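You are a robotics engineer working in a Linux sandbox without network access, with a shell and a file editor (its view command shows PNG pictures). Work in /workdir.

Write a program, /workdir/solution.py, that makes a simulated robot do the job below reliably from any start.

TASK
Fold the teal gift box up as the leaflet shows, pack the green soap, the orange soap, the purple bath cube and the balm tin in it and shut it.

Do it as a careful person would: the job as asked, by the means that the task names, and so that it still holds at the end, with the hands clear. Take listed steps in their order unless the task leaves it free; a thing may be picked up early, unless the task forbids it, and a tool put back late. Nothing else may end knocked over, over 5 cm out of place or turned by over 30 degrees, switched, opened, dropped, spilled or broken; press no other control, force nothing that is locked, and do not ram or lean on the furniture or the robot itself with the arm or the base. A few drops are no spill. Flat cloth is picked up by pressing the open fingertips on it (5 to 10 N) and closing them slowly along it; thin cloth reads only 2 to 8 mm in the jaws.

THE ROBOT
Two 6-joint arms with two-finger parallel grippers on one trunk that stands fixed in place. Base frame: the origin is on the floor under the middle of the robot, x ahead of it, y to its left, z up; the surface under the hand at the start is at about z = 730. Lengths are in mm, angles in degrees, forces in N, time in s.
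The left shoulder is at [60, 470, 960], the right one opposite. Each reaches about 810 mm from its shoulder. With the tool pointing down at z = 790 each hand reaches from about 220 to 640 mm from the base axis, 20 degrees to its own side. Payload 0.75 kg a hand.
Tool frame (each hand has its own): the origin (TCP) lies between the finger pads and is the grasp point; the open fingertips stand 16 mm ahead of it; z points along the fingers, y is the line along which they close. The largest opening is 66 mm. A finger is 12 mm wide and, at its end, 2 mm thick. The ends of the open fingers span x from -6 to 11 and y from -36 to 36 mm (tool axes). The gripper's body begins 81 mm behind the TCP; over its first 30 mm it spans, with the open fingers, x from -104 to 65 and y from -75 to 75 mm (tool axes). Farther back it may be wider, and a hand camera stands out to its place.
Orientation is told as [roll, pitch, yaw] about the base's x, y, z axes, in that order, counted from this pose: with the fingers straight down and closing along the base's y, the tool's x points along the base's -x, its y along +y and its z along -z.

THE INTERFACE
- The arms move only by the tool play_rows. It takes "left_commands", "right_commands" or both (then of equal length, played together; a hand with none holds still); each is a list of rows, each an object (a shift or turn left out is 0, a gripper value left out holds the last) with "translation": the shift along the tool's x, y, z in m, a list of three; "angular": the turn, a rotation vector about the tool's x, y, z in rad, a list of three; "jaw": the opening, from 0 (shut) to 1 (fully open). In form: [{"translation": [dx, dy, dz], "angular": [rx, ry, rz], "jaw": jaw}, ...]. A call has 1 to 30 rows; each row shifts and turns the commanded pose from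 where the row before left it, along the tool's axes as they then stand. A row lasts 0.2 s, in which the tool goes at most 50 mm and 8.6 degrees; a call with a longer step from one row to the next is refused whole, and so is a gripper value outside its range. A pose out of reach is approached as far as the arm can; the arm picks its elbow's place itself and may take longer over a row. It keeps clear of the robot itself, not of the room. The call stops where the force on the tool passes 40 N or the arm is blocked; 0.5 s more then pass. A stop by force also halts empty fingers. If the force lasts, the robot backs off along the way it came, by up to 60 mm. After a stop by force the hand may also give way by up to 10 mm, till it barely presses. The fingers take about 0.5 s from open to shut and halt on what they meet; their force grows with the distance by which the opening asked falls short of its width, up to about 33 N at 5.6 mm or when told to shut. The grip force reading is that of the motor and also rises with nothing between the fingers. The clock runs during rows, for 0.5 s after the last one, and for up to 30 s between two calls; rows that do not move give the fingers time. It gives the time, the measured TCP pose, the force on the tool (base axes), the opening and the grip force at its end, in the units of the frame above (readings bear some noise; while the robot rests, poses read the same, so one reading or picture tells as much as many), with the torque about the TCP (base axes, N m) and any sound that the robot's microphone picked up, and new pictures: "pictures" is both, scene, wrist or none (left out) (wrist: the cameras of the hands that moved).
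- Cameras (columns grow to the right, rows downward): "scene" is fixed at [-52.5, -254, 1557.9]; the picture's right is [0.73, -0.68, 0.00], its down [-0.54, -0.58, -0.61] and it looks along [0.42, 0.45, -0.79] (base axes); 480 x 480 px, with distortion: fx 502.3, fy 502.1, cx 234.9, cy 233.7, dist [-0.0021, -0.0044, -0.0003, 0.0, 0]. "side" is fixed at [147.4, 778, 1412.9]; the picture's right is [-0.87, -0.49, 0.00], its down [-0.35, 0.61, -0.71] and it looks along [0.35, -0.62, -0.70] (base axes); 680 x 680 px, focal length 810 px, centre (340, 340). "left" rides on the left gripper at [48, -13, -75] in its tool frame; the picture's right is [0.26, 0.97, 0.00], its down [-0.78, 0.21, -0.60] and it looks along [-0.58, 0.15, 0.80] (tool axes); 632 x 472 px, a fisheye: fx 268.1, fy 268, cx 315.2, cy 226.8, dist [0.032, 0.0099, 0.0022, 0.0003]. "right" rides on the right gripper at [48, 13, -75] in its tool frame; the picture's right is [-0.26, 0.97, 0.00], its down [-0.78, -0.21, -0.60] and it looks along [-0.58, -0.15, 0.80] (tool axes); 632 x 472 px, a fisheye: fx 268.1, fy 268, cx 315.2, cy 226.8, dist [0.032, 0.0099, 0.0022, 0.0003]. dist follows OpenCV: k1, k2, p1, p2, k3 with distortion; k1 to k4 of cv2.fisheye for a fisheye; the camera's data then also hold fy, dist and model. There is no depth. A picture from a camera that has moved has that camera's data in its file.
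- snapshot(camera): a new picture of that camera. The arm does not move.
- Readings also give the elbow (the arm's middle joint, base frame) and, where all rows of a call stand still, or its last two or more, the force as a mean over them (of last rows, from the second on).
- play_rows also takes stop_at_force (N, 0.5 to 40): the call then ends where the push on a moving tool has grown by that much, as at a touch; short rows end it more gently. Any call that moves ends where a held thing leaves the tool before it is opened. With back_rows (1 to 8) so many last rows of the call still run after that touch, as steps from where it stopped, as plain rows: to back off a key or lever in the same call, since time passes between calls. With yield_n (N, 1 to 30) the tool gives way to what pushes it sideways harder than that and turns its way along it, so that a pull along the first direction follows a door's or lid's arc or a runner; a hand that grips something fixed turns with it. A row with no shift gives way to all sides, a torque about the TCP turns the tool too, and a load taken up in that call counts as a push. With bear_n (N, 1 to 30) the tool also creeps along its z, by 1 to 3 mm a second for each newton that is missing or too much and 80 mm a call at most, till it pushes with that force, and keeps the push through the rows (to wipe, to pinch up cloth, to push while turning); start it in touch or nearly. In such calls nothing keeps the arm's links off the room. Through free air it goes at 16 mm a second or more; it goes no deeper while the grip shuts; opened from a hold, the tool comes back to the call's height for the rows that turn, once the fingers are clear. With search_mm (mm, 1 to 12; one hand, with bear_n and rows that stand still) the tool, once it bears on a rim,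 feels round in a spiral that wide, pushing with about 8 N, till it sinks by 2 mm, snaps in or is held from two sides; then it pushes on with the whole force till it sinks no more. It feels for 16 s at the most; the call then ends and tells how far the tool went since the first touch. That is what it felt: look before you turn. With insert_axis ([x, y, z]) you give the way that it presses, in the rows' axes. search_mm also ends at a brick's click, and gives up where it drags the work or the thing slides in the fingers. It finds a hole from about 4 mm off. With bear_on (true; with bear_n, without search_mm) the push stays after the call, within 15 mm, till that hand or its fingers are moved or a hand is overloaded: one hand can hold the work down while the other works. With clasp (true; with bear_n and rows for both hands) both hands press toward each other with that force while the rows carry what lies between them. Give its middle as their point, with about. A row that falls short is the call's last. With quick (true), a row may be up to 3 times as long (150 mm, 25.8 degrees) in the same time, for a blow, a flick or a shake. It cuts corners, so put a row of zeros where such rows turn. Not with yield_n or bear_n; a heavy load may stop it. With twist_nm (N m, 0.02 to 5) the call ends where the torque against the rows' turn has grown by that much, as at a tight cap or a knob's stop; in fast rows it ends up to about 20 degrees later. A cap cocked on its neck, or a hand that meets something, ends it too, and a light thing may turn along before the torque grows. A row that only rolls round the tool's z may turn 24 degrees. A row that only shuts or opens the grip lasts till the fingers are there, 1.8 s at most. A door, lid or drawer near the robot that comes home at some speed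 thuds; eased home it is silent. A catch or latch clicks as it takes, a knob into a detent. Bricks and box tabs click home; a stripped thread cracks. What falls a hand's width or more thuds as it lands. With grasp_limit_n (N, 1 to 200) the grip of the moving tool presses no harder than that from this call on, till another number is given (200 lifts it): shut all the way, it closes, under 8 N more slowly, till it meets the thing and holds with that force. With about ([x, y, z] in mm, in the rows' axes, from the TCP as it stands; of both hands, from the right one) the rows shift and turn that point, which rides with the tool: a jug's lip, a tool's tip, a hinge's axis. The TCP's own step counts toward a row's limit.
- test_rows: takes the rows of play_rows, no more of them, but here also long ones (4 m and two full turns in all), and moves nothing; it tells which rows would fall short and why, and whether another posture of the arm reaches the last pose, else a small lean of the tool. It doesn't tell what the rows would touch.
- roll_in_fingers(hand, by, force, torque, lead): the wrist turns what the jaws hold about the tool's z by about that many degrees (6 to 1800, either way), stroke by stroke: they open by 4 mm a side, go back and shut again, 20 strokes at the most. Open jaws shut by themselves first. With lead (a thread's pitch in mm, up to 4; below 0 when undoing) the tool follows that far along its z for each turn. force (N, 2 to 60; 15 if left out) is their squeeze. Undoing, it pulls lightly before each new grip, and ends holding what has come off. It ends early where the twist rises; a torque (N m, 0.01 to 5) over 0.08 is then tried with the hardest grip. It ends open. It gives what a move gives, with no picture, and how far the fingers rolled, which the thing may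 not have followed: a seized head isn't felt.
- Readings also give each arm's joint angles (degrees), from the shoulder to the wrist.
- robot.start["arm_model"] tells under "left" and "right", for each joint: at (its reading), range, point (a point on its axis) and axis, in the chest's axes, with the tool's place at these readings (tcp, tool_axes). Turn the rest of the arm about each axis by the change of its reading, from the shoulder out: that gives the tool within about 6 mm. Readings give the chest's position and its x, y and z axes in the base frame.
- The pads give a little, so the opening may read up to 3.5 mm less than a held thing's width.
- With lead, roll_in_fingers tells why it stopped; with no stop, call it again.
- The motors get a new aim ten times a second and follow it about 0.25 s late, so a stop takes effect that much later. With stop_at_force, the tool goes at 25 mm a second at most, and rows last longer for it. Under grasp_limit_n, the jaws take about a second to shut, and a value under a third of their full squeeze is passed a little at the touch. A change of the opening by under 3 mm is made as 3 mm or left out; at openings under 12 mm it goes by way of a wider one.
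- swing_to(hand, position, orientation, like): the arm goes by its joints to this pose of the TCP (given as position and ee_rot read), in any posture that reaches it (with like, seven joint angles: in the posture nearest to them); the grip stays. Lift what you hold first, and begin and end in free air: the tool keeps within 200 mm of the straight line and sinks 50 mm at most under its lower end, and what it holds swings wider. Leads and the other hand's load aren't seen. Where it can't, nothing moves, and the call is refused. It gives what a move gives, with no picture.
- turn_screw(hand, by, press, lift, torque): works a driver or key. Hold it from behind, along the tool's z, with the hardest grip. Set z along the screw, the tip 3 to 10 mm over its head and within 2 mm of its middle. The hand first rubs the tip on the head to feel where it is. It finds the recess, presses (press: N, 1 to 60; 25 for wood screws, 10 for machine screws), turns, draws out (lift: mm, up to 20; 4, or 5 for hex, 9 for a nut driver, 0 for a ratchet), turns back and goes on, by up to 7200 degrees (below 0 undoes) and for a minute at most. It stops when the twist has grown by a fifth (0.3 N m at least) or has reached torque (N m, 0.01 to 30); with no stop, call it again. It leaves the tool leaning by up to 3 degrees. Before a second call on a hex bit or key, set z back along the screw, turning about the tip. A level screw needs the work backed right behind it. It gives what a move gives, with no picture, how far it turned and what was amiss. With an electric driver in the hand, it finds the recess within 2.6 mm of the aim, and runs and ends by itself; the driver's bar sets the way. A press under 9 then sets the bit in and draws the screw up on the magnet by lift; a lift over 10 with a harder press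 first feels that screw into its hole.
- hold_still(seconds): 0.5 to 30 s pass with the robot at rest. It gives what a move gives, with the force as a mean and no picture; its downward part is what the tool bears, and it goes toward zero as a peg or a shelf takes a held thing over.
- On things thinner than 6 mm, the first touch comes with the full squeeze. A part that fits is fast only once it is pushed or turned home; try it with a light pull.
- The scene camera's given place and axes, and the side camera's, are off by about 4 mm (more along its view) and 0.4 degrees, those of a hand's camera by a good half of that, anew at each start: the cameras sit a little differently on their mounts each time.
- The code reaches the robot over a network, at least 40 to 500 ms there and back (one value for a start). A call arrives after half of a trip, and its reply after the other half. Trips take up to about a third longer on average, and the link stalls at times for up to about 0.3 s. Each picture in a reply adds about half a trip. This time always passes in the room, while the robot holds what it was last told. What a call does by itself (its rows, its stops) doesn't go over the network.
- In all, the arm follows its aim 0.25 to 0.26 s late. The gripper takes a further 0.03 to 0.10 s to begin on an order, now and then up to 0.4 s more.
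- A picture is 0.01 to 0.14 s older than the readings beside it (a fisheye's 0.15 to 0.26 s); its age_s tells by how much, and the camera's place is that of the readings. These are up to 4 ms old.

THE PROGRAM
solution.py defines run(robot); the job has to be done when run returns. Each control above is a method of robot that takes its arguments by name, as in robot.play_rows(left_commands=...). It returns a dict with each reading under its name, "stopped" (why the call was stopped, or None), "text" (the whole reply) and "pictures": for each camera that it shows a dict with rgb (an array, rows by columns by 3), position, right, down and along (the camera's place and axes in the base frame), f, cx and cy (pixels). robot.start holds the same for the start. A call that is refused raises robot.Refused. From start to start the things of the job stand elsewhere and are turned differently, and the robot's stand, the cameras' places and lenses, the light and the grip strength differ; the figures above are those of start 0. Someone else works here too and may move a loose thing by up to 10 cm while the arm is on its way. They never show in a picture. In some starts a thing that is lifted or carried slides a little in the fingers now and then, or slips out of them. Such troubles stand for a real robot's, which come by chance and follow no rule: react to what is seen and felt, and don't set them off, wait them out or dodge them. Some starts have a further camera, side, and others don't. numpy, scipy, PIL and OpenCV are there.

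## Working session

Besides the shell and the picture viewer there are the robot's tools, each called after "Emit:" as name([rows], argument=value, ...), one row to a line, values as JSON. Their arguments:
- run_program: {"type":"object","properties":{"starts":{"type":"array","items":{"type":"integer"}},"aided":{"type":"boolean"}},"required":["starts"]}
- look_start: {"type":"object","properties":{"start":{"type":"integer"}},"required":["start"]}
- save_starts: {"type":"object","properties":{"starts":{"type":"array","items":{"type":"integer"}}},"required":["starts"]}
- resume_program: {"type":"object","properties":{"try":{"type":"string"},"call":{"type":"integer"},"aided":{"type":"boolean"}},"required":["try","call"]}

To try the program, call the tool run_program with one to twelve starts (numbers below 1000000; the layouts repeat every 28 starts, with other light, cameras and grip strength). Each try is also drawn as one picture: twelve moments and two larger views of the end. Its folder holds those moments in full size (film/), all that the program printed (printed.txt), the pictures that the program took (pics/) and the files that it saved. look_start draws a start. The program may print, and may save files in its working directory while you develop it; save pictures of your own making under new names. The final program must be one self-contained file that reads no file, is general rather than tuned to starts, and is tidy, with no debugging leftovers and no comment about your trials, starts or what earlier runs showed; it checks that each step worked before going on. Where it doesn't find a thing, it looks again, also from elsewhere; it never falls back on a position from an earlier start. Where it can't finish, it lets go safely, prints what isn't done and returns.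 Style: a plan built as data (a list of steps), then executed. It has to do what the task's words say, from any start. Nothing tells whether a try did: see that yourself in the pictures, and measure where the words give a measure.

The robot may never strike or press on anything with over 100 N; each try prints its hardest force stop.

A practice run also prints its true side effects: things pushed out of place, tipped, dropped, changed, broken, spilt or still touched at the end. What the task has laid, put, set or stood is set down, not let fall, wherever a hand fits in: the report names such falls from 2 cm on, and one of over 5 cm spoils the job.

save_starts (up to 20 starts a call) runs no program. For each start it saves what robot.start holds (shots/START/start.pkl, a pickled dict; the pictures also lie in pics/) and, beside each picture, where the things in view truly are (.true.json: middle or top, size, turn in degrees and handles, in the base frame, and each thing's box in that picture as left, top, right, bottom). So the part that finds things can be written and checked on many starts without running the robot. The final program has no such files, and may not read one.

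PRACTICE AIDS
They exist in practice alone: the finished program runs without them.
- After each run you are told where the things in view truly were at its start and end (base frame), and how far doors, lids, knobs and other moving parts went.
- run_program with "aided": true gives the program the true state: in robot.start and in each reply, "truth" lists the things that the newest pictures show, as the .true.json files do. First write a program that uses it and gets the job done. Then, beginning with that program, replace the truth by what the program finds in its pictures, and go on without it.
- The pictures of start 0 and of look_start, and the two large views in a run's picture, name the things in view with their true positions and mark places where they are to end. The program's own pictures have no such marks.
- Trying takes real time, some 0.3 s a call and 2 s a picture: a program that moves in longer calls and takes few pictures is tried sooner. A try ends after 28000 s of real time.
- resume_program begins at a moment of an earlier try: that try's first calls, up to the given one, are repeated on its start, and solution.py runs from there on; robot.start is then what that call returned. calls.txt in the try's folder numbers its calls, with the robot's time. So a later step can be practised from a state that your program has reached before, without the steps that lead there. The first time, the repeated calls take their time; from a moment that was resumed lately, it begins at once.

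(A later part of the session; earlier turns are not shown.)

View /tmp/m0.png

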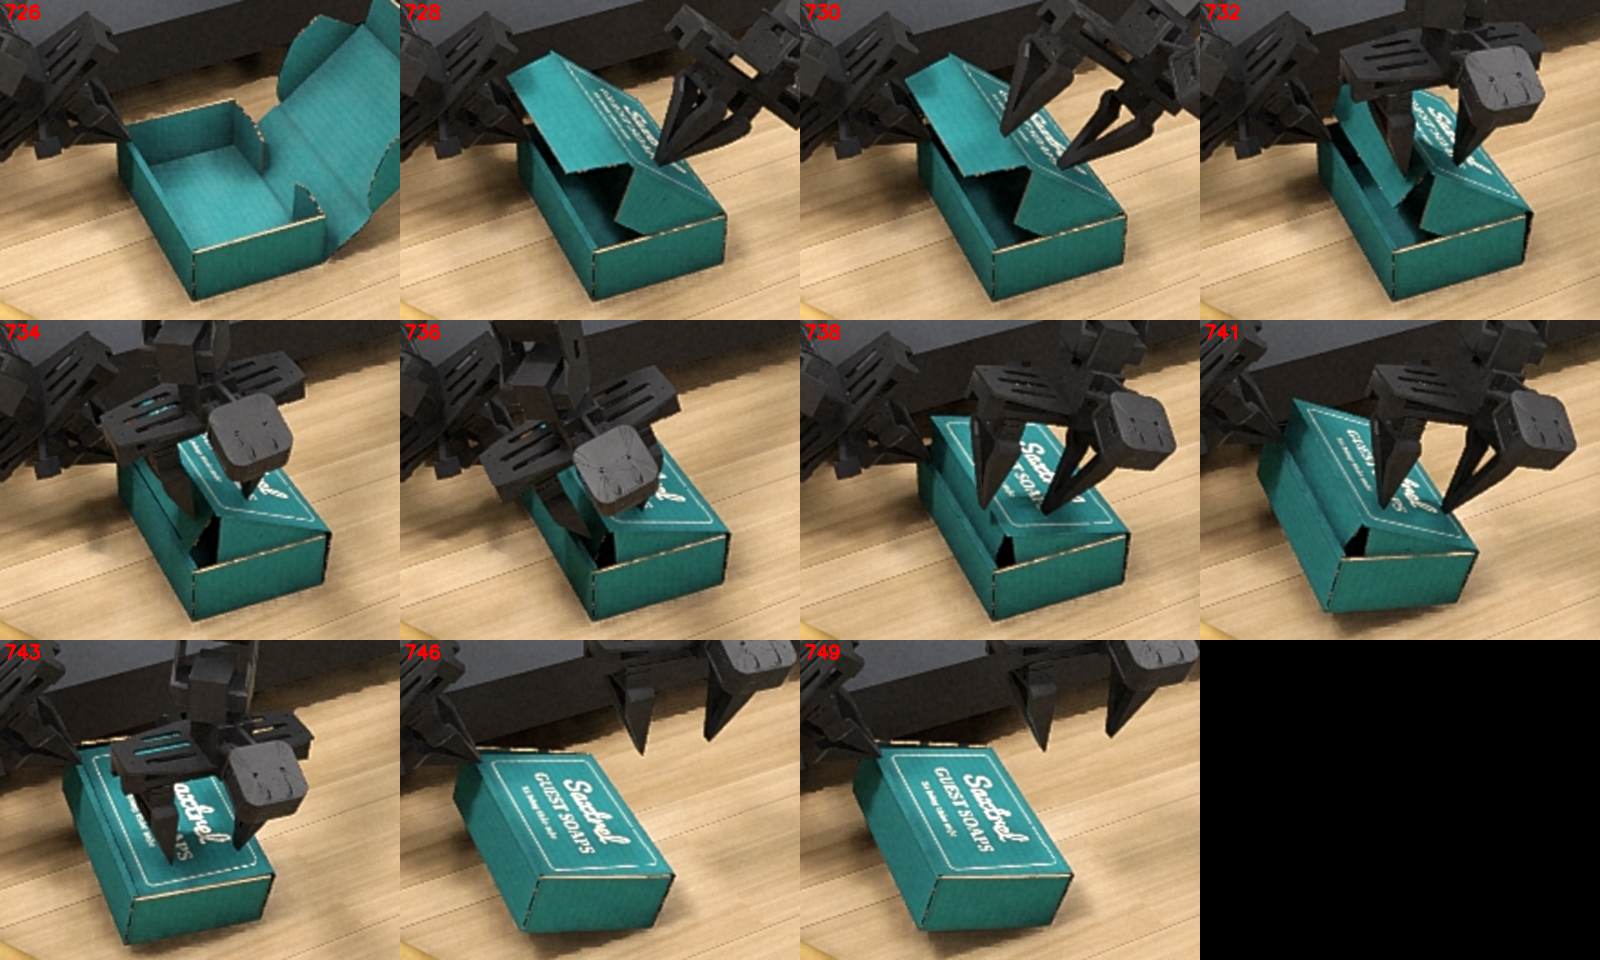

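```bash
cd /workdir; ls; wc -l src/*.py dev/*.py; cat src/a_geometry.py src/b_blank.py
```

```text
dev
geo.py
pics
runs
shots
solution.py
src
start0
summ.py
  139 src/a_geometry.py
   93 src/b_blank.py
   94 src/c_picture.py
  133 src/d_world.py
  220 src/e_motion.py
   37 dev/base.py
   33 dev/calib.py
   23 dev/cam.py
   30 dev/hull.py
   32 dev/kin.py
   60 dev/lib.py
   39 dev/mock.py
  148 dev/model.py
  133 dev/rig.py
   17 dev/sheet.py
   84 dev/skills0.py
   87 dev/skills1.py
   62 dev/skills2.py
   75 dev/skills3.py
   11 dev/t1.py
   26 dev/t2.py
    9 dev/t3.py
   19 dev/tops.py
 1604 total
import re
import time

import cv2
import numpy as np
from scipy.spatial.transform import Rotation

X, Y, Z = np.eye(3)
TABLE = 730.0
HANDS = ("left", "right")


def vec(*values):
    return np.array(values, float)


def norm(v):
    return np.linalg.norm(v, axis=-1)


def shift(x=0.0, y=0.0, z=0.0):
    pose = np.eye(4)
    pose[:3, 3] = x, y, z
    return pose


def turn(axis, degrees=None, about=None):
    """Rotation about an axis through a point; with no angle, the axis is a rotation vector in degrees."""
    size = float(np.linalg.norm(axis))
    pose = np.eye(4)
    if size < 1e-12:
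        return pose
    x, y, z = np.asarray(axis, float) / size
    angle = np.radians(size if degrees is None else degrees)
    cross = np.array([[0, -z, y], [z, 0, -x], [-y, x, 0]])
    pose[:3, :3] += np.sin(angle) * cross + (1 - np.cos(angle)) * cross @ cross
    if about is not None:
        pose[:3, 3] = about - pose[:3, :3] @ about
    return pose


def frame(axes, origin):
    """Pose from three nearly orthogonal axes and an origin."""
    u, _, v = np.linalg.svd(np.array(axes, float).T)
    pose = shift(*origin)
    pose[:3, :3] = u @ v
    return pose


def inverse(pose):
    out = np.eye(4)
    out[:3, :3] = pose[:3, :3].T
    out[:3, 3] = -pose[:3, :3].T @ pose[:3, 3]
    return out


def apply(pose, points):
    return np.asarray(points, float) @ pose[:3, :3].T + pose[:3, 3]


def difference(a, b):
    """Shift (mm) and rotation vector (degrees) that take pose a to pose b."""
    return b[:3, 3] - a[:3, 3], Rotation.from_matrix(b[:3, :3] @ a[:3, :3].T).as_rotvec(degrees=True)


def displaced(pose, move, spin=(0, 0, 0)):
    return shift(*move) @ turn(spin, about=pose[:3, 3]) @ pose


def line(a, b, step=30.0, swing=6.0):
    """Evenly spaced poses after a, up to b."""
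    move, spin = difference(a, b)
    count = int(np.ceil(max(norm(move) / step, norm(spin) / swing, 1e-6)))
    return [displaced(a, move * k / count, spin * k / count) for k in range(1, count + 1)]


def steps(first, last, size):
    """Evenly spaced values after first, up to last."""
    return np.linspace(first, last, int(np.ceil(max(abs(last - first) / size, 1e-6))) + 1)[1:]


def wrap(degrees):
    return (degrees + 180.0) % 360.0 - 180.0


DOWN = turn(Y, 180)
TIP = shift(3.5, 0, 16)
JOINTS = [0, 1, 3, 4, 5, 6]


class Chain:
    """Kinematics of one arm, from joint angles in degrees to the frame between the fingertips."""

    def __init__(self, model, chest):
        self.at = vec(*model["at"])[JOINTS]
        self.points = np.array(model["point"])[JOINTS] + chest
        self.axes = np.array(model["axis"])[JOINTS]
        self.axes /= norm(self.axes)[:, None]
        self.limits = np.array(model["range"])[JOINTS]
        self.tip = frame(model["tool_axes"], model["tcp"] + chest) @ TIP
        self.shoulder = self.points[1]

    def forward(self, q):
        pose, points, axes = np.eye(4), [], []
        for point, axis, angle in zip(self.points, self.axes, q - self.at):
            points.append(apply(pose, point))
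            axes.append(pose[:3, :3] @ axis)
            pose = pose @ turn(axis, angle, point)
        return pose @ self.tip, np.array(points), np.array(axes)

    def solve(self, goal, q=None):
        """Joint angles for a pose, near q or in the ordinary posture, and what is left of the distance."""
        fresh = q is None
        q = self.seed(goal) if fresh else q.copy()
        for _ in range(25):
            pose, points, axes = self.forward(q)
            move, spin = difference(pose, goal)
            error = np.r_[move, 3.5 * spin]
            if norm(error) < 0.02:
                break
            slope = np.hstack([np.radians(np.cross(axes, pose[:3, 3] - points)), 3.5 * axes]).T
            change = np.linalg.solve(slope.T @ slope + 0.006 * np.eye(6), slope.T @ error)
            q += change * min(1.0, 25.0 / np.abs(change).max())
        if fresh:
            q[5] = wrap(q[5])
        return q, norm(error)

    def seed(self, goal):
        q = vec(self.at[0], 35, 85, 0, 60, 0)
        now = self.forward(q)[0][:3, 3] - self.shoulder
        wanted = apply(goal, (0, 0, -216)) - self.shoulder
        q[0] += self.axes[0, 2] * wrap(np.degrees(np.arctan2(wanted[1], wanted[0]) - np.arctan2(now[1], now[0])))
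        pose, _, axes = self.forward(q)
        q[5] = np.degrees(np.arctan2(np.cross(pose[:3, 0], goal[:3, 0]) @ axes[5], pose[:3, 0] @ goal[:3, 0]))
        return q

    def margin(self, q):
        """Degrees left before the nearest joint limit or the wrist's straight posture."""
        return min((q - self.limits[:, 0]).min(), (self.limits[:, 1] - q).min(), q[4] - 10, q[2] - 16)
CARD = 1.5


def mirrored(outline):
    return [(-x, y) for x, y in outline][::-1]


def symmetric(outline):
    return outline + mirrored(outline)


SIDE = [(91, -57.2), (145, -57.2), (145, 57.2), (91, 57.2)]
BACK_EAR = [(93.7, 57.2), (143.5, 57.2), (143.5, 96), (133.5, 116.3), (93.7, 116.3)]
FRONT_EAR = [(x, -y) for x, y in BACK_EAR][::-1]
WING = [(87.3, 119), (96, 120.5), (105, 126.3), (115, 137), (125, 152.3), (134.5, 170.5), (134.5, 202.5), (87.3, 220.5)]

# The blank laid flat, seen from its inside: x along the base, y toward the lid.
# Each panel has its parent, a point on its crease, the crease's axis and its outline.
PANELS = {
    "base": (None, (0, 0), (1, 0), symmetric([(91, -59.6), (91, 59.6)])),
    "right side": ("base", (91, 0), (0, -1), SIDE),
    "left side": ("base", (-91, 0), (0, 1), mirrored(SIDE)),
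    "right front ear": ("right side", (118, -57.2), (-1, 0), FRONT_EAR),
    "left front ear": ("left side", (-118, -57.2), (-1, 0), mirrored(FRONT_EAR)),
    "right back ear": ("right side", (118, 57.2), (1, 0), BACK_EAR),
    "left back ear": ("left side", (-118, 57.2), (1, 0), mirrored(BACK_EAR)),
    "front wall": ("base", (0, -59.6), (-1, 0), symmetric([(91.5, -113.5), (91.5, -59.6)])),
    "wall top": ("front wall", (0, -113.5), (-1, 0), symmetric([(89, -118.4), (89, -113.5)])),
    "inner wall": ("wall top", (0, -118.4), (-1, 0), symmetric([(86, -171.5), (88.7, -118.4)])),
    "back wall": ("base", (0, 59.6), (1, 0), symmetric([(91, 59.6), (91, 113.5)])),
    "lid": ("back wall", (0, 113.5), (1, 0), symmetric([(87.3, 113.5), (87.3, 225.2)])),
    "lid flap": ("lid", (0, 225.2), (1, 0), symmetric([(83, 225.2), (72, 272)])),
    "right lid wing": ("lid", (87.3, 186.5), (0, -1), WING),
    "left lid wing": ("lid", (-87.3, 186.5), (0, 1), mirrored(WING)),
}
NAMES = list(PANELS)
INDEX = {name: i for i, name in enumerate(NAMES)}
PARENT = [INDEX.get(PANELS[name][0]) for name in NAMES]
# A crease's frame has x along the crease, y toward the panel and z out of the parent's inside face.
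CREASE = [frame([(*axis, 0), (-axis[1], axis[0], 0), Z], (*point, 0)) for _, point, axis, _ in PANELS.values()]


def carried_by():
    """For each panel, which creases move it."""
    table = np.eye(len(NAMES), dtype=bool)
    for i in range(1, len(NAMES)):
        table[i] |= table[PARENT[i]]
    return table[:, 1:]


def borders():
    """Per panel its bounding lines; and points along all outlines, with their outward normals and panels."""
    lines = np.zeros((len(NAMES), 8, 3))
    lines[:, :, 2] = -1e3
    points, normals, owners = [], [], []
    for i, name in enumerate(NAMES):
        outline = np.array(PANELS[name][3], float)
        for j, (a, b) in enumerate(zip(outline, np.roll(outline, -1, 0))):
            normal = vec(b[1] - a[1], a[0] - b[0]) / norm(b - a)
            lines[i, j] = *normal, -normal @ a
            count = max(1, int(norm(b - a) / 5))
            for k in range(count):
                x, y = a + (b - a) * (k + 0.5) / count
                if y < -171 and 30 < abs(x) < 71:
                    if not 37 < abs(x) < 64:
                        continue
                    y -= 2.3
                points.append((x, y, 0))
                normals.append((*normal, 0))
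                owners.append(i)
    return lines, np.array(points), np.array(normals), np.array(owners)


CARRIED = carried_by()
BOUNDS, EDGE_POINTS, EDGE_NORMALS, EDGE_OWNERS = borders()


def placed_panels(base, angles):
    """For each panel, the pose that takes flat coordinates to the room."""
    poses = [base]
    for i in range(1, len(NAMES)):
        poses.append(poses[PARENT[i]] @ turn(CREASE[i][:3, 0], angles[i - 1], CREASE[i][:3, 3]))
    return np.array(poses)


def cast(poses, origin, rays, grow=0.0):
    """How far along each ray each panel is met; infinite where it is missed."""
    start = np.einsum("pji,pj->pi", poses[:, :3, :3], origin - poses[:, :3, 3])
    way = rays @ poses[:, :3, :3]
    depth = -start[:, None, 2] / np.where(np.abs(way[..., 2]) < 1e-9, 1e-9, way[..., 2])
    hit = start[:, None, :2] + depth[..., None] * way[..., :2]
    outside = (hit @ BOUNDS[:, :, :2].transpose(0, 2, 1) + BOUNDS[:, None, :, 2]).max(2)
    return np.where((outside < grow) & (depth > 0), depth, np.inf)
```

```bash
cd /workdir; cat src/c_picture.py src/d_world.py
```

```text
class Picture:
    """One picture with its lens; the camera's frame has x to the right, y down and z along the view."""

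    def __init__(self, data):
        self.pose = frame([data["right"], data["down"], data["along"]], data["position"])
        self.focus = vec(data["f"], data.get("fy", data["f"]))
        self.centre = vec(data["cx"], data["cy"])
        self.fisheye = data.get("model") == "fisheye"
        dist = np.zeros(5) if data.get("dist") is None else data["dist"]
        self.radial = dist[:4] if self.fisheye else [dist[0], dist[1], dist[4], 0.0]
        self.rgb = np.asarray(data["rgb"], np.float32)
        red, cyan = self.rgb[..., 0], self.rgb[..., 1:].mean(2)
        self.cyan = cyan - red
        self.teal = self.cyan / (red + cyan + 20)
        self.bright = self.rgb.max(2)

    def stretch(self, radius):
        square = np.minimum(radius * radius, 3.0)
        a, b, c, d = self.radial
        return 1 + square * (a + square * (b + square * (c + square * d)))

    def pixels(self, points):
        off = norm(points[..., :2]) + 1e-9
        radius = np.arctan2(off, points[..., 2]) if self.fisheye else off / np.maximum(points[..., 2], 1.0)
        return points[..., :2] * (radius * self.stretch(radius) / off)[..., None] * self.focus + self.centre

    def rays(self, pixels):
        flat = (pixels - self.centre) / self.focus
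        seen = norm(flat) + 1e-9
        radius = seen
        for _ in range(5):
            radius = seen / self.stretch(radius)
        angle = radius if self.fisheye else np.arctan(radius)
        return np.concatenate([flat * (np.sin(angle) / seen)[..., None], np.cos(angle)[..., None]], -1)

    def shows(self, points, border=4):
        pixels = self.pixels(points)
        size = vec(*self.bright.shape[::-1])
        return (pixels > border).all(-1) & (pixels < size - border).all(-1) & (points[..., 2] > 0.15 * norm(points))


def sample(image, pixels):
    grid = pixels.reshape(-1, pixels.shape[-2], 2).astype(np.float32)
    found = cv2.remap(image, grid[..., 0], grid[..., 1], cv2.INTER_LINEAR, borderValue=0)
    return found.reshape(pixels.shape[:-1] + image.shape[2:])


def across(picture, points, along, outward):
    """Where edge points are seen, and the edges' outward normals in the picture."""
    pixels = picture.pixels(points)
    tangent = picture.pixels(points + 0.3 * along) - pixels
    normal = tangent[:, ::-1] * (1, -1) / (norm(tangent)[:, None] + 1e-9)
    side = ((picture.pixels(points + 0.3 * outward) - pixels) * normal).sum(1)
    return pixels, normal * np.where(side < 0, -1, 1)[:, None]


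def step_place(profiles, index, half):
    """Offset, in samples, of the step in each profile from the given index."""
    part = profiles[np.arange(len(profiles))[:, None], index[:, None] + np.arange(-half, half + 1)]
    rise = part[:, :1] - part[:, -1:]
    share = (part - part[:, -1:]) / np.where(np.abs(rise) < 1, 1, rise)
    return np.clip(share, 0, 1).sum(1) - 0.5 - half


def fit_mount(picture, mount, width):
    """Corrects a hand camera's place from the outline of the dark fingers; gives it with the number of matches."""
    points, along, middles = [], [], []
    for sign in (1, -1):
        for a, b, count in (((4.8, 0, 0), (-4.8, 0, 0), 4), ((-4.8, 0, 0), (-28.1, 6.3, -66), 10),
                            ((4.8, 2.66, 0), (10.25, 13.1, -26), 8)):
            a, b = ((vec(*end) + Y * width / 2) * (1, sign, 1) for end in (a, b))
            for share in np.linspace(0.2, 0.8, count) if count == 4 else np.linspace(0.06, 0.95, count):
                points.append(a + share * (b - a))
                along.append((b - a) / norm(b - a))
                middles.append((-0.5, sign * (width / 2 + 3), -16))
    axes, given = mount[:3, :3], mount[:3, 3]
    points, along, middles, place = np.array(points), np.array(along), np.array(middles), given
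    for span in (16, 12, 6, 3):
        pixels, normal = across(picture, (points - place) @ axes, along @ axes, (points - middles) @ axes)
        offsets = np.arange(-span - 2, span + 2.01, 0.5)
        bright = sample(picture.bright, pixels[:, None] + offsets[:, None] * normal[:, None])
        i = np.arange(4, len(offsets) - 4)
        score = np.where((bright[:, i - 4] < 70) & (bright[:, i + 4] > 90), bright[:, i + 1] - bright[:, i - 1], 0)
        score = score * np.exp(-0.5 * (offsets[i] / span) ** 2)
        best, found = score.argmax(1) + 4, score.max(1) > 10
        target = pixels + normal * (offsets[best] + 0.5 * step_place(bright, best, 4))[:, None]
        for _ in range(4):
            miss, *moved = (((picture.pixels((points - place - 0.01 * way) @ axes) - target) * normal).sum(1)
                            for way in (0 * X, X, Y, Z))
            slope = (np.array(moved) - miss).T / 0.01
            weight = found / ((span / 6) ** 2 + miss ** 2)
            place = place - np.linalg.solve(slope.T @ (slope * weight[:, None]) + np.eye(3) / 6,
                                            slope.T @ (weight * miss) + (place - given) / 6)
    return frame(axes.T, place), int((found & (np.abs(miss) < 0.6)).sum())
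BOX, ANGLES = slice(0, 3), slice(3, 17)
ARM = {"left": slice(17, 34), "right": slice(34, 51)}
ARM_SPREAD = vec(0.8, 0.8, 1, 3, 3, 3, 2, 2, 2, 0.2, 0.2, 0.8, 0.8, 0.8, 0.25, 0.25, 0.25)


def screws(axes, points):
    """Velocity fields of turns by one degree."""
    return np.radians(np.hstack([axes, np.cross(points, axes)]))


SLIDES = np.hstack([np.zeros((3, 3)), np.eye(3)])


class World:
    """A Kalman filter over the box's place, its creases and the errors of the arms' readings.

    An arm's error consists of six joint offsets, a shift and a tilt of its foot, and a passing rest.
    """

    def __init__(self, chains):
        self.chains = chains
        self.x = np.zeros(51)
        self.cov = np.diag(np.r_[15, 15, 3, np.full(14, 0.2), ARM_SPREAD, ARM_SPREAD] ** 2)

    def box(self):
        return shift(self.x[0], self.x[1], TABLE + CARD / 2) @ turn(Z, self.x[2])

    def panels(self):
        return placed_panels(self.box(), self.x[ANGLES])

    def angle(self, panel):
        return self.x[2 + INDEX[panel]]

    def spread(self, panel):
        return np.sqrt(np.diag(self.cov))[2 + INDEX[panel]]

    def crease(self, panel):
        return self.panels()[PARENT[INDEX[panel]]] @ CREASE[INDEX[panel]]

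    def expect(self, panel, angle, spread):
        i = 2 + INDEX[panel]
        self.cov[i, :] = self.cov[:, i] = 0
        self.x[i], self.cov[i, i] = angle, spread ** 2

    def loosen(self, mm, degrees):
        self.cov[BOX, BOX] += np.diag([mm, mm, degrees]) ** 2

    def arm_moved(self, hand, degrees):
        keep = np.exp(-degrees / 40)
        rest = slice(ARM[hand].start + 11, ARM[hand].stop)
        self.x[rest] *= keep
        self.cov[rest, :] *= keep
        self.cov[:, rest] *= keep
        self.cov[rest, rest] += np.diag(ARM_SPREAD[11:] ** 2) * (1 - keep ** 2)

    def foot(self, hand):
        error = self.x[ARM[hand]]
        return shift(*error[6:9]) @ turn((*error[9:11], 0), about=self.chains[hand].shoulder)

    def tip(self, hand, q):
        """Where the fingertips truly are at these joint readings."""
        error = self.x[ARM[hand]]
        return displaced(self.foot(hand) @ self.chains[hand].forward(q + error[:6])[0], error[11:14], error[14:])

    def joints(self, hand, pose, q=None):
        error = self.x[ARM[hand]]
        plain = inverse(self.foot(hand)) @ displaced(pose, -error[11:14], -error[14:])
        q, miss = self.chains[hand].solve(plain, None if q is None else q + error[:6])
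        return q - error[:6], miss

    def slopes(self, hand, q, points, owners, gradient):
        """How each edge point's offset in the picture changes with the state."""
        poses = self.panels()
        creases = np.array([poses[PARENT[i]] @ CREASE[i] for i in range(1, len(NAMES))])
        tip, joints, axes = self.chains[hand].forward(q)
        wrench = np.hstack([np.cross(points, gradient), gradient])
        slopes = np.zeros((len(points), len(self.x)))
        slopes[:, BOX] = wrench @ np.vstack([SLIDES[:2], screws(Z, poses[0, :3, 3])]).T
        slopes[:, ANGLES] = wrench @ screws(creases[:, :3, 0], creases[:, :3, 3]).T * CARRIED[owners]
        slopes[:, ARM[hand]] = -wrench @ np.vstack([screws(axes, joints), SLIDES, screws(np.eye(3)[:2], joints[1]),
                                                    SLIDES, screws(np.eye(3), tip[:3, 3])]).T
        return slopes

    def edges(self, camera):
        """Outline points on the faces turned to the camera, with their directions and outward normals."""
        poses = self.panels()[EDGE_OWNERS]
        axes = poses[:, :3, :3]
        points = np.einsum("nij,nj->ni", axes, EDGE_POINTS) + poses[:, :3, 3]
        outward, face = np.einsum("nij,nj->ni", axes, EDGE_NORMALS), axes[:, :, 2]
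        points += face * (CARD / 2 * np.sign(((camera[:3, 3] - points) * face).sum(1)))[:, None]
        return points, np.cross(face, outward), outward

    def match(self, picture, camera, span):
        """Outline points that stand against the background, and where the picture shows them."""
        points, along, outward = self.edges(camera)
        axes = camera[:3, :3]
        local = (points - camera[:3, 3]) @ axes
        pixels, normal = across(picture, local, along @ axes, outward @ axes)
        k = np.flatnonzero(picture.shows(local))
        for off in (3.0, 6.0):
            rays = picture.rays(pixels[k] + off * normal[k]) @ axes.T
            k = k[np.isinf(cast(self.panels(), camera[:3, 3], rays)).all(0)]
        if not len(k):
            return k, pixels[k], normal[k]
        offsets = np.arange(-span - 3, span + 3.01, 0.5)
        track = pixels[k, None] + offsets[:, None] * normal[k, None]
        teal, cyan, bright = (sample(image, track) for image in (picture.teal, picture.cyan, picture.bright))
        i = np.arange(6, len(offsets) - 6)
        good = (teal[:, i - 6] + teal[:, i - 4] > 0.16) & (teal[:, i + 6] + teal[:, i + 4] < -0.04) & (bright[:, i + 6] > 60)
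        score = np.where(good, (cyan[:, i - 1] - cyan[:, i + 1]) * np.exp(-0.5 * (offsets[i] / (span + 1)) ** 2), 0)
        best, found = score.argmax(1) + 6, score.max(1) > 2
        target = pixels[k] + normal[k] * (offsets[best] + 0.5 * step_place(cyan, best, 5))[:, None]
        return k[found], target[found], normal[k][found]

    def observe(self, hand, q, mount, picture, spans=(30, 20, 12, 6, 3, 3)):
        """Fits the state to a hand camera's picture; gives the number of outline points that agree."""
        prior, knowledge = self.x.copy(), np.linalg.inv(self.cov)
        for span in spans:
            k, target, normal = self.match(picture, self.tip(hand, q) @ mount, span)
            if len(k) < 12:
                self.x = prior
                return 0
            for _ in range(2):
                camera = self.tip(hand, q) @ mount
                points = self.edges(camera)[0][k]
                miss, *moved = (((picture.pixels(apply(inverse(camera), points + 0.05 * way)) - target) * normal).sum(1)
                                for way in (0 * X, X, Y, Z))
                slopes = self.slopes(hand, q, points, EDGE_OWNERS[k], (np.array(moved) - miss).T / 0.05)
                weight = 0.2 / (max(0.7, span / 4) ** 2 + miss ** 2)
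                total = knowledge + slopes.T @ (slopes * weight[:, None])
                self.x = self.x - np.linalg.solve(total, slopes.T @ (weight * miss) + knowledge @ (self.x - prior))
        self.cov = np.linalg.inv(total)
        return int((np.abs(miss) < 1.2).sum())
```

```bash
cd /workdir; cat src/e_motion.py dev/lib.py
```

```text
OPEN = 66.0
# Degrees by which each joint trails its command, turning backward and forward.
LEADS = np.array([[-0.1, -1.25, -0.55, -0.2, -0.15, -0.25], [0.25, 0.7, 0.2, 0.25, 0.45, 0.25]])
STIFFNESS = vec(2.4, 4.6, 4.0, 0.7, 1.1, 0.3)  # N m per degree


class Failed(Exception):
    """A step could not be done."""


class Arm:
    """One arm's readings and the command that it was last given."""

    def __init__(self, name, start):
        self.name = name
        self.chain = Chain(start["arm_model"][name], vec(*start["chest position"]))
        self.read(start)
        self.forget()
        self.leads, self.trim = LEADS.copy(), np.zeros(6)
        self.mount = self.given_mount = inverse(self.reading) @ Picture(start["pictures"][name]).pose
        self.mount_matches = 30

    def read(self, reply):
        def value(key):
            return np.array(reply[f"{self.name}_{key}"], float)

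        tool = shift(*value("position"))
        tool[:3, :3] = Rotation.from_euler("xyz", value("ee_rot"), degrees=True).as_matrix()
        self.reading = tool @ DOWN @ TIP
        self.q = self.chain.solve(self.reading, value("joint angles")[JOINTS])[0]
        self.width, self.grip, self.force = float(value("width")), float(value("grip_force")), value("contact_force")

    def forget(self):
        """After a stop the robot goes on from where the arm is."""
        self.command, self.aim, self.way = self.reading, self.q.copy(), np.zeros(6)
        self.push, self.finger, self.jaw = np.zeros(3), 0.0, None

    def row(self, q, jaw, push, finger):
        """The row that brings the joints to q, leading each by its friction and by its share of the push."""
        self.way = np.clip(self.way + (q - self.aim) / 0.08, -1, 1)
        self.aim, self.finger = q, finger
        self.push = self.push + (push - self.push) * min(1.0, 9.0 / (norm(push - self.push) + 1e-9))
        tip, points, axes = self.chain.forward(q)
        torque = np.cross(axes, apply(tip, Y * finger) - points) @ self.push / 1000
        way = self.way.copy()
        way[1] = max(way[1], min(0.0, -1 - self.push[2] / 5))
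        lead = self.leads.mean(0) + way * (self.leads[1] - self.leads[0]) / 2
        wanted = self.chain.forward(q + lead + self.trim + torque / STIFFNESS)[0] @ inverse(TIP)
        last = self.command @ inverse(TIP)
        move, spin = difference(last, wanted)
        share = min(1.0, 49.0 / (norm(move) + 1e-9), 8.5 / (norm(spin) + 1e-9))
        self.command = displaced(last, share * move, share * spin) @ TIP
        row = {"translation": list(share * move @ last[:3, :3] / 1000),
               "angular": list(np.radians(share * spin @ last[:3, :3]))}
        if jaw is not None and jaw != self.jaw:
            row["jaw"], self.jaw = float(np.clip(jaw / OPEN, 0, 1)), jaw
        return row

    def learn(self):
        """Refines the leads from where the arm has come to rest in free air."""
        error = np.clip(self.aim - self.q + self.trim, -0.6, 0.6)
        self.leads += 0.3 * error * [self.way < -0.9, self.way > 0.9]
        self.leads = np.clip(self.leads, LEADS - 0.7, LEADS + 0.7)


class Rig:
    """The robot with what is known about the room."""

    def __init__(self, robot):
        self.robot = robot
        self.arms = {hand: Arm(hand, robot.start) for hand in HANDS}
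        self.world = World({hand: arm.chain for hand, arm in self.arms.items()})
        self.reply = robot.start
        for hand in HANDS:
            self.check_mount(hand, Picture(robot.start["pictures"][hand]))

    def check_mount(self, hand, picture):
        arm = self.arms[hand]
        if arm.width > OPEN - 1 and arm.mount_matches < 44:
            mount, matches = fit_mount(picture, arm.given_mount, arm.width)
            if matches > arm.mount_matches:
                arm.mount, arm.mount_matches = mount, matches

    def tip(self, hand):
        return self.world.tip(hand, self.arms[hand].q)

    def goal(self, hand):
        return self.world.tip(hand, self.arms[hand].aim)

    def call(self, tool, **arguments):
        reply = getattr(self.robot, tool)(**arguments)
        if tool != "snapshot":
            self.reply = reply
            for hand, arm in self.arms.items():
                before = arm.q
                arm.read(reply)
                self.world.arm_moved(hand, norm(arm.q - before))
        return reply

    def play(self, hand, postures, jaw=None, hold=0, push=(0, 0, 0), finger=0.0, **options):
        """Runs through joint postures; tells whether the run came to its end.

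        The push is a force that the tips are to exert, at the place finger along their closing line.
        A run that is stopped while it pushes on purpose, or because card left the jaws, is taken up again.
        """
        arm, push = self.arms[hand], vec(*push)
        jaws = list(jaw) if np.ndim(jaw) else [jaw] * len(postures)
        rows = list(zip(postures, jaws))
        rows += rows[-1:] * hold
        stops = 0
        while rows:
            commands = [arm.row(q, opening, push, finger) for q, opening in rows[:30]]
            reply = self.call("play_rows", **{hand + "_commands": commands}, **options)
            if any("out of reach" in key for key in reply):
                arm.forget()
                return False
            if not reply["stopped"]:
                rows = rows[30:]
                continue
            stops += 1
            emptied = "left the tool" in reply["stopped"]
            self.recover(hand)
            if stops > 3 or not (emptied or push.any()) or "stop_at_force" in options:
                return False
            row = re.search(r"row (\d+)", reply["stopped"])
            rows = rows[max(0, min(int(row[1]), len(rows)) - 2) if row else 0:]
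            push = push if emptied else 0.6 * push
        return True

    def recover(self, hand):
        """A stop ends all commands, so a hand that was holding the work down takes that up again."""
        for name, arm in self.arms.items():
            aim, push, finger = arm.aim, arm.push, arm.finger
            arm.forget()
            if name != hand and push.any():
                self.call("play_rows", **{name + "_commands": [arm.row(aim, None, push, finger) for _ in range(3)]})

    def release(self, hand, opening):
        """Opens the jaws where they stand, and makes sure of it."""
        for _ in range(3):
            self.stay(hand, jaw=opening, hold=1, grasp_limit_n=200)
            if self.arms[hand].width > opening - 4:
                return
            self.arms[hand].jaw = None
        raise Failed(f"the {hand} jaws don't open")

    def postures(self, hand, poses, q=None):
        """Joint postures along poses, or None where one is out of reach."""
        found = []
        for pose in poses:
            q, miss = self.world.joints(hand, pose, q)
            if miss > 0.5 or self.arms[hand].chain.margin(q) < 1.2:
                return None
            found.append(q)
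        return found

    def follow(self, hand, poses, **options):
        postures = self.postures(hand, poses, self.arms[hand].aim)
        if postures is None:
            raise Failed(f"a pose is out of the {hand} arm's reach")
        return self.play(hand, postures, **options)

    def move(self, hand, pose, step=30.0, swing=6.0, **options):
        return self.follow(hand, line(self.goal(hand), pose, step, swing), **options)

    def stay(self, hand, hold=2, **options):
        return self.play(hand, [self.arms[hand].aim], hold=hold, **options)

    def sweep(self, hand, start, end):
        """Joint postures straight from one to another, spaced to fit the rows' limits."""
        chain = self.arms[hand].chain
        count = int(np.abs(end - start).max() / 8) + 1
        while True:
            postures = [start + (end - start) * k / count for k in range(count + 1)]
            poses = [chain.forward(q)[0] for q in postures]
            if all(norm(move) < 42 and norm(spin) < 8 for move, spin in map(difference, poses, poses[1:])):
                return postures[1:]
            count += 1 + count // 10

    def travel(self, hand, pose, height=TABLE + 90, jaw=None):
        """Goes up to a height, over to a place above the pose and down to it."""
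        here = self.goal(hand)
        rise = self.postures(hand, line(here, shift(z=max(0, height - here[2, 3])) @ here), self.arms[hand].aim)
        fall = self.postures(hand, [pose] + line(pose, shift(z=max(0, height - pose[2, 3])) @ pose))
        if rise is None or fall is None:
            raise Failed(f"a pose is out of the {hand} arm's reach")
        postures = rise + self.sweep(hand, rise[-1], fall[-1]) + fall[::-1]
        self.arms[hand].trim = np.zeros(6)
        return self.play(hand, postures, jaw=[None] * len(rise) + [jaw] * (len(postures) - len(rise)), hold=1)

    def picture(self, hand):
        """A picture from the hand once it has come to rest; the picture's place renews the readings."""
        arm = self.arms[hand]
        time.sleep(0.3)
        self.shot = self.call("snapshot", camera=hand)["pictures"][hand]
        picture = Picture(self.shot)
        arm.reading = picture.pose @ inverse(arm.given_mount)
        arm.q = arm.chain.solve(arm.reading, arm.q)[0]
        if not arm.push.any() and arm.grip < 2:
            arm.learn()
        self.check_mount(hand, picture)
        return picture

    def look(self, hand):
        arm = self.arms[hand]
        picture = self.picture(hand)
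        return self.world.observe(hand, arm.q, arm.mount, picture)

    def settle(self, hand, target, within=1.0, tries=4, looks=1):
        """Brings the tips to target(), which is worked out anew after each look."""
        arm = self.arms[hand]
        for attempt in range(tries):
            self.move(hand, target(), step=10, hold=2)
            if attempt < looks:
                self.look(hand)
            move, spin = difference(self.tip(hand), target())
            if norm(move) < within and norm(spin) < 0.6 * within:
                return True
            arm.trim = np.clip(arm.trim + 0.6 * (arm.aim - arm.q), -0.6, 0.6)
        return False
"""dev loader: the src modules in one namespace, plus logging, truth and resume"""
import glob, pickle, os, sys, time
for _f in sorted(glob.glob('/workdir/src/[a-y]_*.py')): exec(compile(open(_f).read(),_f,'exec'),globals())
np.set_printoptions(precision=1,suppress=True,linewidth=200)
SHORT={n:''.join(w[0] for w in n.split()) for n in NAMES}; SHORT.update({'lid':'lid','lid flap':'flap'})
def rel(g,T,F=None):
    M=inverse(g.world.box() if F is None else F)@T
    return f"{M[:3,3]} {Rotation.from_matrix(M[:3,:3]@DOWN[:3,:3].T).as_euler('xyz',degrees=True)}"
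class Dev(Rig):
    inject=True; loud=False; offset=None
    def truth_pose(s): c,yaw,_=s.true['box']; return vec(c[0],c[1],yaw)
    def __init__(s,robot,state=None):
        if state:
            s.__dict__.update(pickle.load(open(state,'rb'))); s.robot=robot; s.reply=robot.start; s.seen=[]; s.log=[]; print('resumed',s.calls)
            for a in s.arms.values():
                if not hasattr(a,'leads'): a.leads,a.trim,a.finger=LEADS.copy(),np.zeros(6),0.
            return
        s.calls=0; s.true={}; s.seen=[]; s.log=[]; s.fresh={}
        Rig.__init__(s,robot); s.take(robot.start)
    def take(s,l):
        s.fresh={}
        for t in l.get('truth') or []:
            if t['name']=='teal gift box': s.fresh['box']=(t['centre'],t['yaw'],t['tilt'])
            elif 'now' in t: s.fresh[t['name'][14:]]=t['now']
            elif 'centre' in t: s.fresh[t['name']]=(t['centre'],t['yaw'],t['tilt'])
        s.true.update(s.fresh)
    def angles(s): return ' '.join(f'{SHORT[n]}={s.true[n]:.0f}' if n in s.fresh else f'({SHORT[n]}={s.true[n]:.0f})' for n in NAMES if abs(s.true.get(n,0))>.6)+(" box %d %d %d y%d t%d"%(*s.true['box'][0],*s.true['box'][1:]))
    def call(s,tool,**k):
        l=Rig.call(s,tool,**k); s.calls+=1
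        if l.get('pictures'): s.take(l)
        if tool!='snapshot':
            for h,a in s.arms.items():
                if h+'_commands' in k or tool=='hold_still': s.log.append(dict(call=s.calls,hand=h,q=a.q.copy(),aim=a.aim.copy(),cmd=a.chain.solve(a.command,a.q)[0],way=a.way.copy(),F=a.force,M=vec(*l.get(h+'_torque',(0,0,0))),mean=l.get(h+'_mean force'),tag=getattr(s,'tag','')))
        odd={k:v for k,v in l.items() if 'reach' in k or 'short' in k or 'sound' in k or 'heard' in k}
        if l.get('stopped') or odd: print('!!',s.calls,l['stopped'],odd)
        return l
    def say(s,tag,hand='left',F=None,cam='side'):
        if cam: s.call('snapshot',camera=cam if cam in s.robot.start['pictures'] or cam!='side' else 'side')
        a=s.arms[hand]; R=(s.world.box() if F is None else F)[:3,:3]
        print(f"{s.calls} t{s.reply['time']:.0f} {tag}: {rel(s,s.tip(hand),F)} err{(s.tip(hand)-s.goal(hand))[:3,3]@R} F{(a.force@R).round(0)} w{a.width} g{a.grip} | {s.angles()}")
    def look(s,hand):
        arm=s.arms[hand]; pic=s.picture(hand); data=s.shot
        s.seen.append(dict(call=s.calls,hand=hand,q=arm.q.copy(),mount=arm.mount,data=data,x=s.world.x.copy(),cov=s.world.cov.copy(),true=dict(s.true),fresh=dict(s.fresh),width=arm.width))
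        if s.inject:
            for n in NAMES:
                if n in s.fresh: s.world.expect(n,s.fresh[n],.2)
            if 'box' in s.fresh and s.offset is not None:
                d=s.truth_pose()+s.offset-s.world.x[:3]; d[2]=wrap(d[2])
                if norm(d[:2])>5 or abs(d[2])>2: s.world.x[:3]+=d; s.world.loosen(3,1.5)
        n=s.world.observe(hand,arm.q,arm.mount,pic); s.seen[-1]['post']=s.world.x.copy()
        if n>60 and 'box' in s.fresh:
            d=s.world.x[:3]-s.truth_pose(); d[2]=wrap(d[2]); s.offset=d if s.offset is None else .5*(d+s.offset)
        if s.loud or n<25: print('  look',s.calls,hand,n,s.world.x[:3],s.true.get('box'))
        return n
    def save(s,tag):
        pickle.dump({k:v for k,v in s.__dict__.items() if k not in('robot','reply','seen','log','shot')},open(f'state_{tag}.pkl','wb')); print('## saved',tag,'call',s.calls)
    def dump(s): pickle.dump((s.world.chains,s.seen),open('seen.pkl','wb')); pickle.dump((s.world.chains,s.log),open('log.pkl','wb'))
    def place_from_truth(s):
        c,yaw,_=s.true['box']; s.world.x[:3]=c[0],c[1],yaw
def state(run,tag): return glob.glob(f'/workdir/runs/{run}*/state_{tag}.pkl')[0]
```

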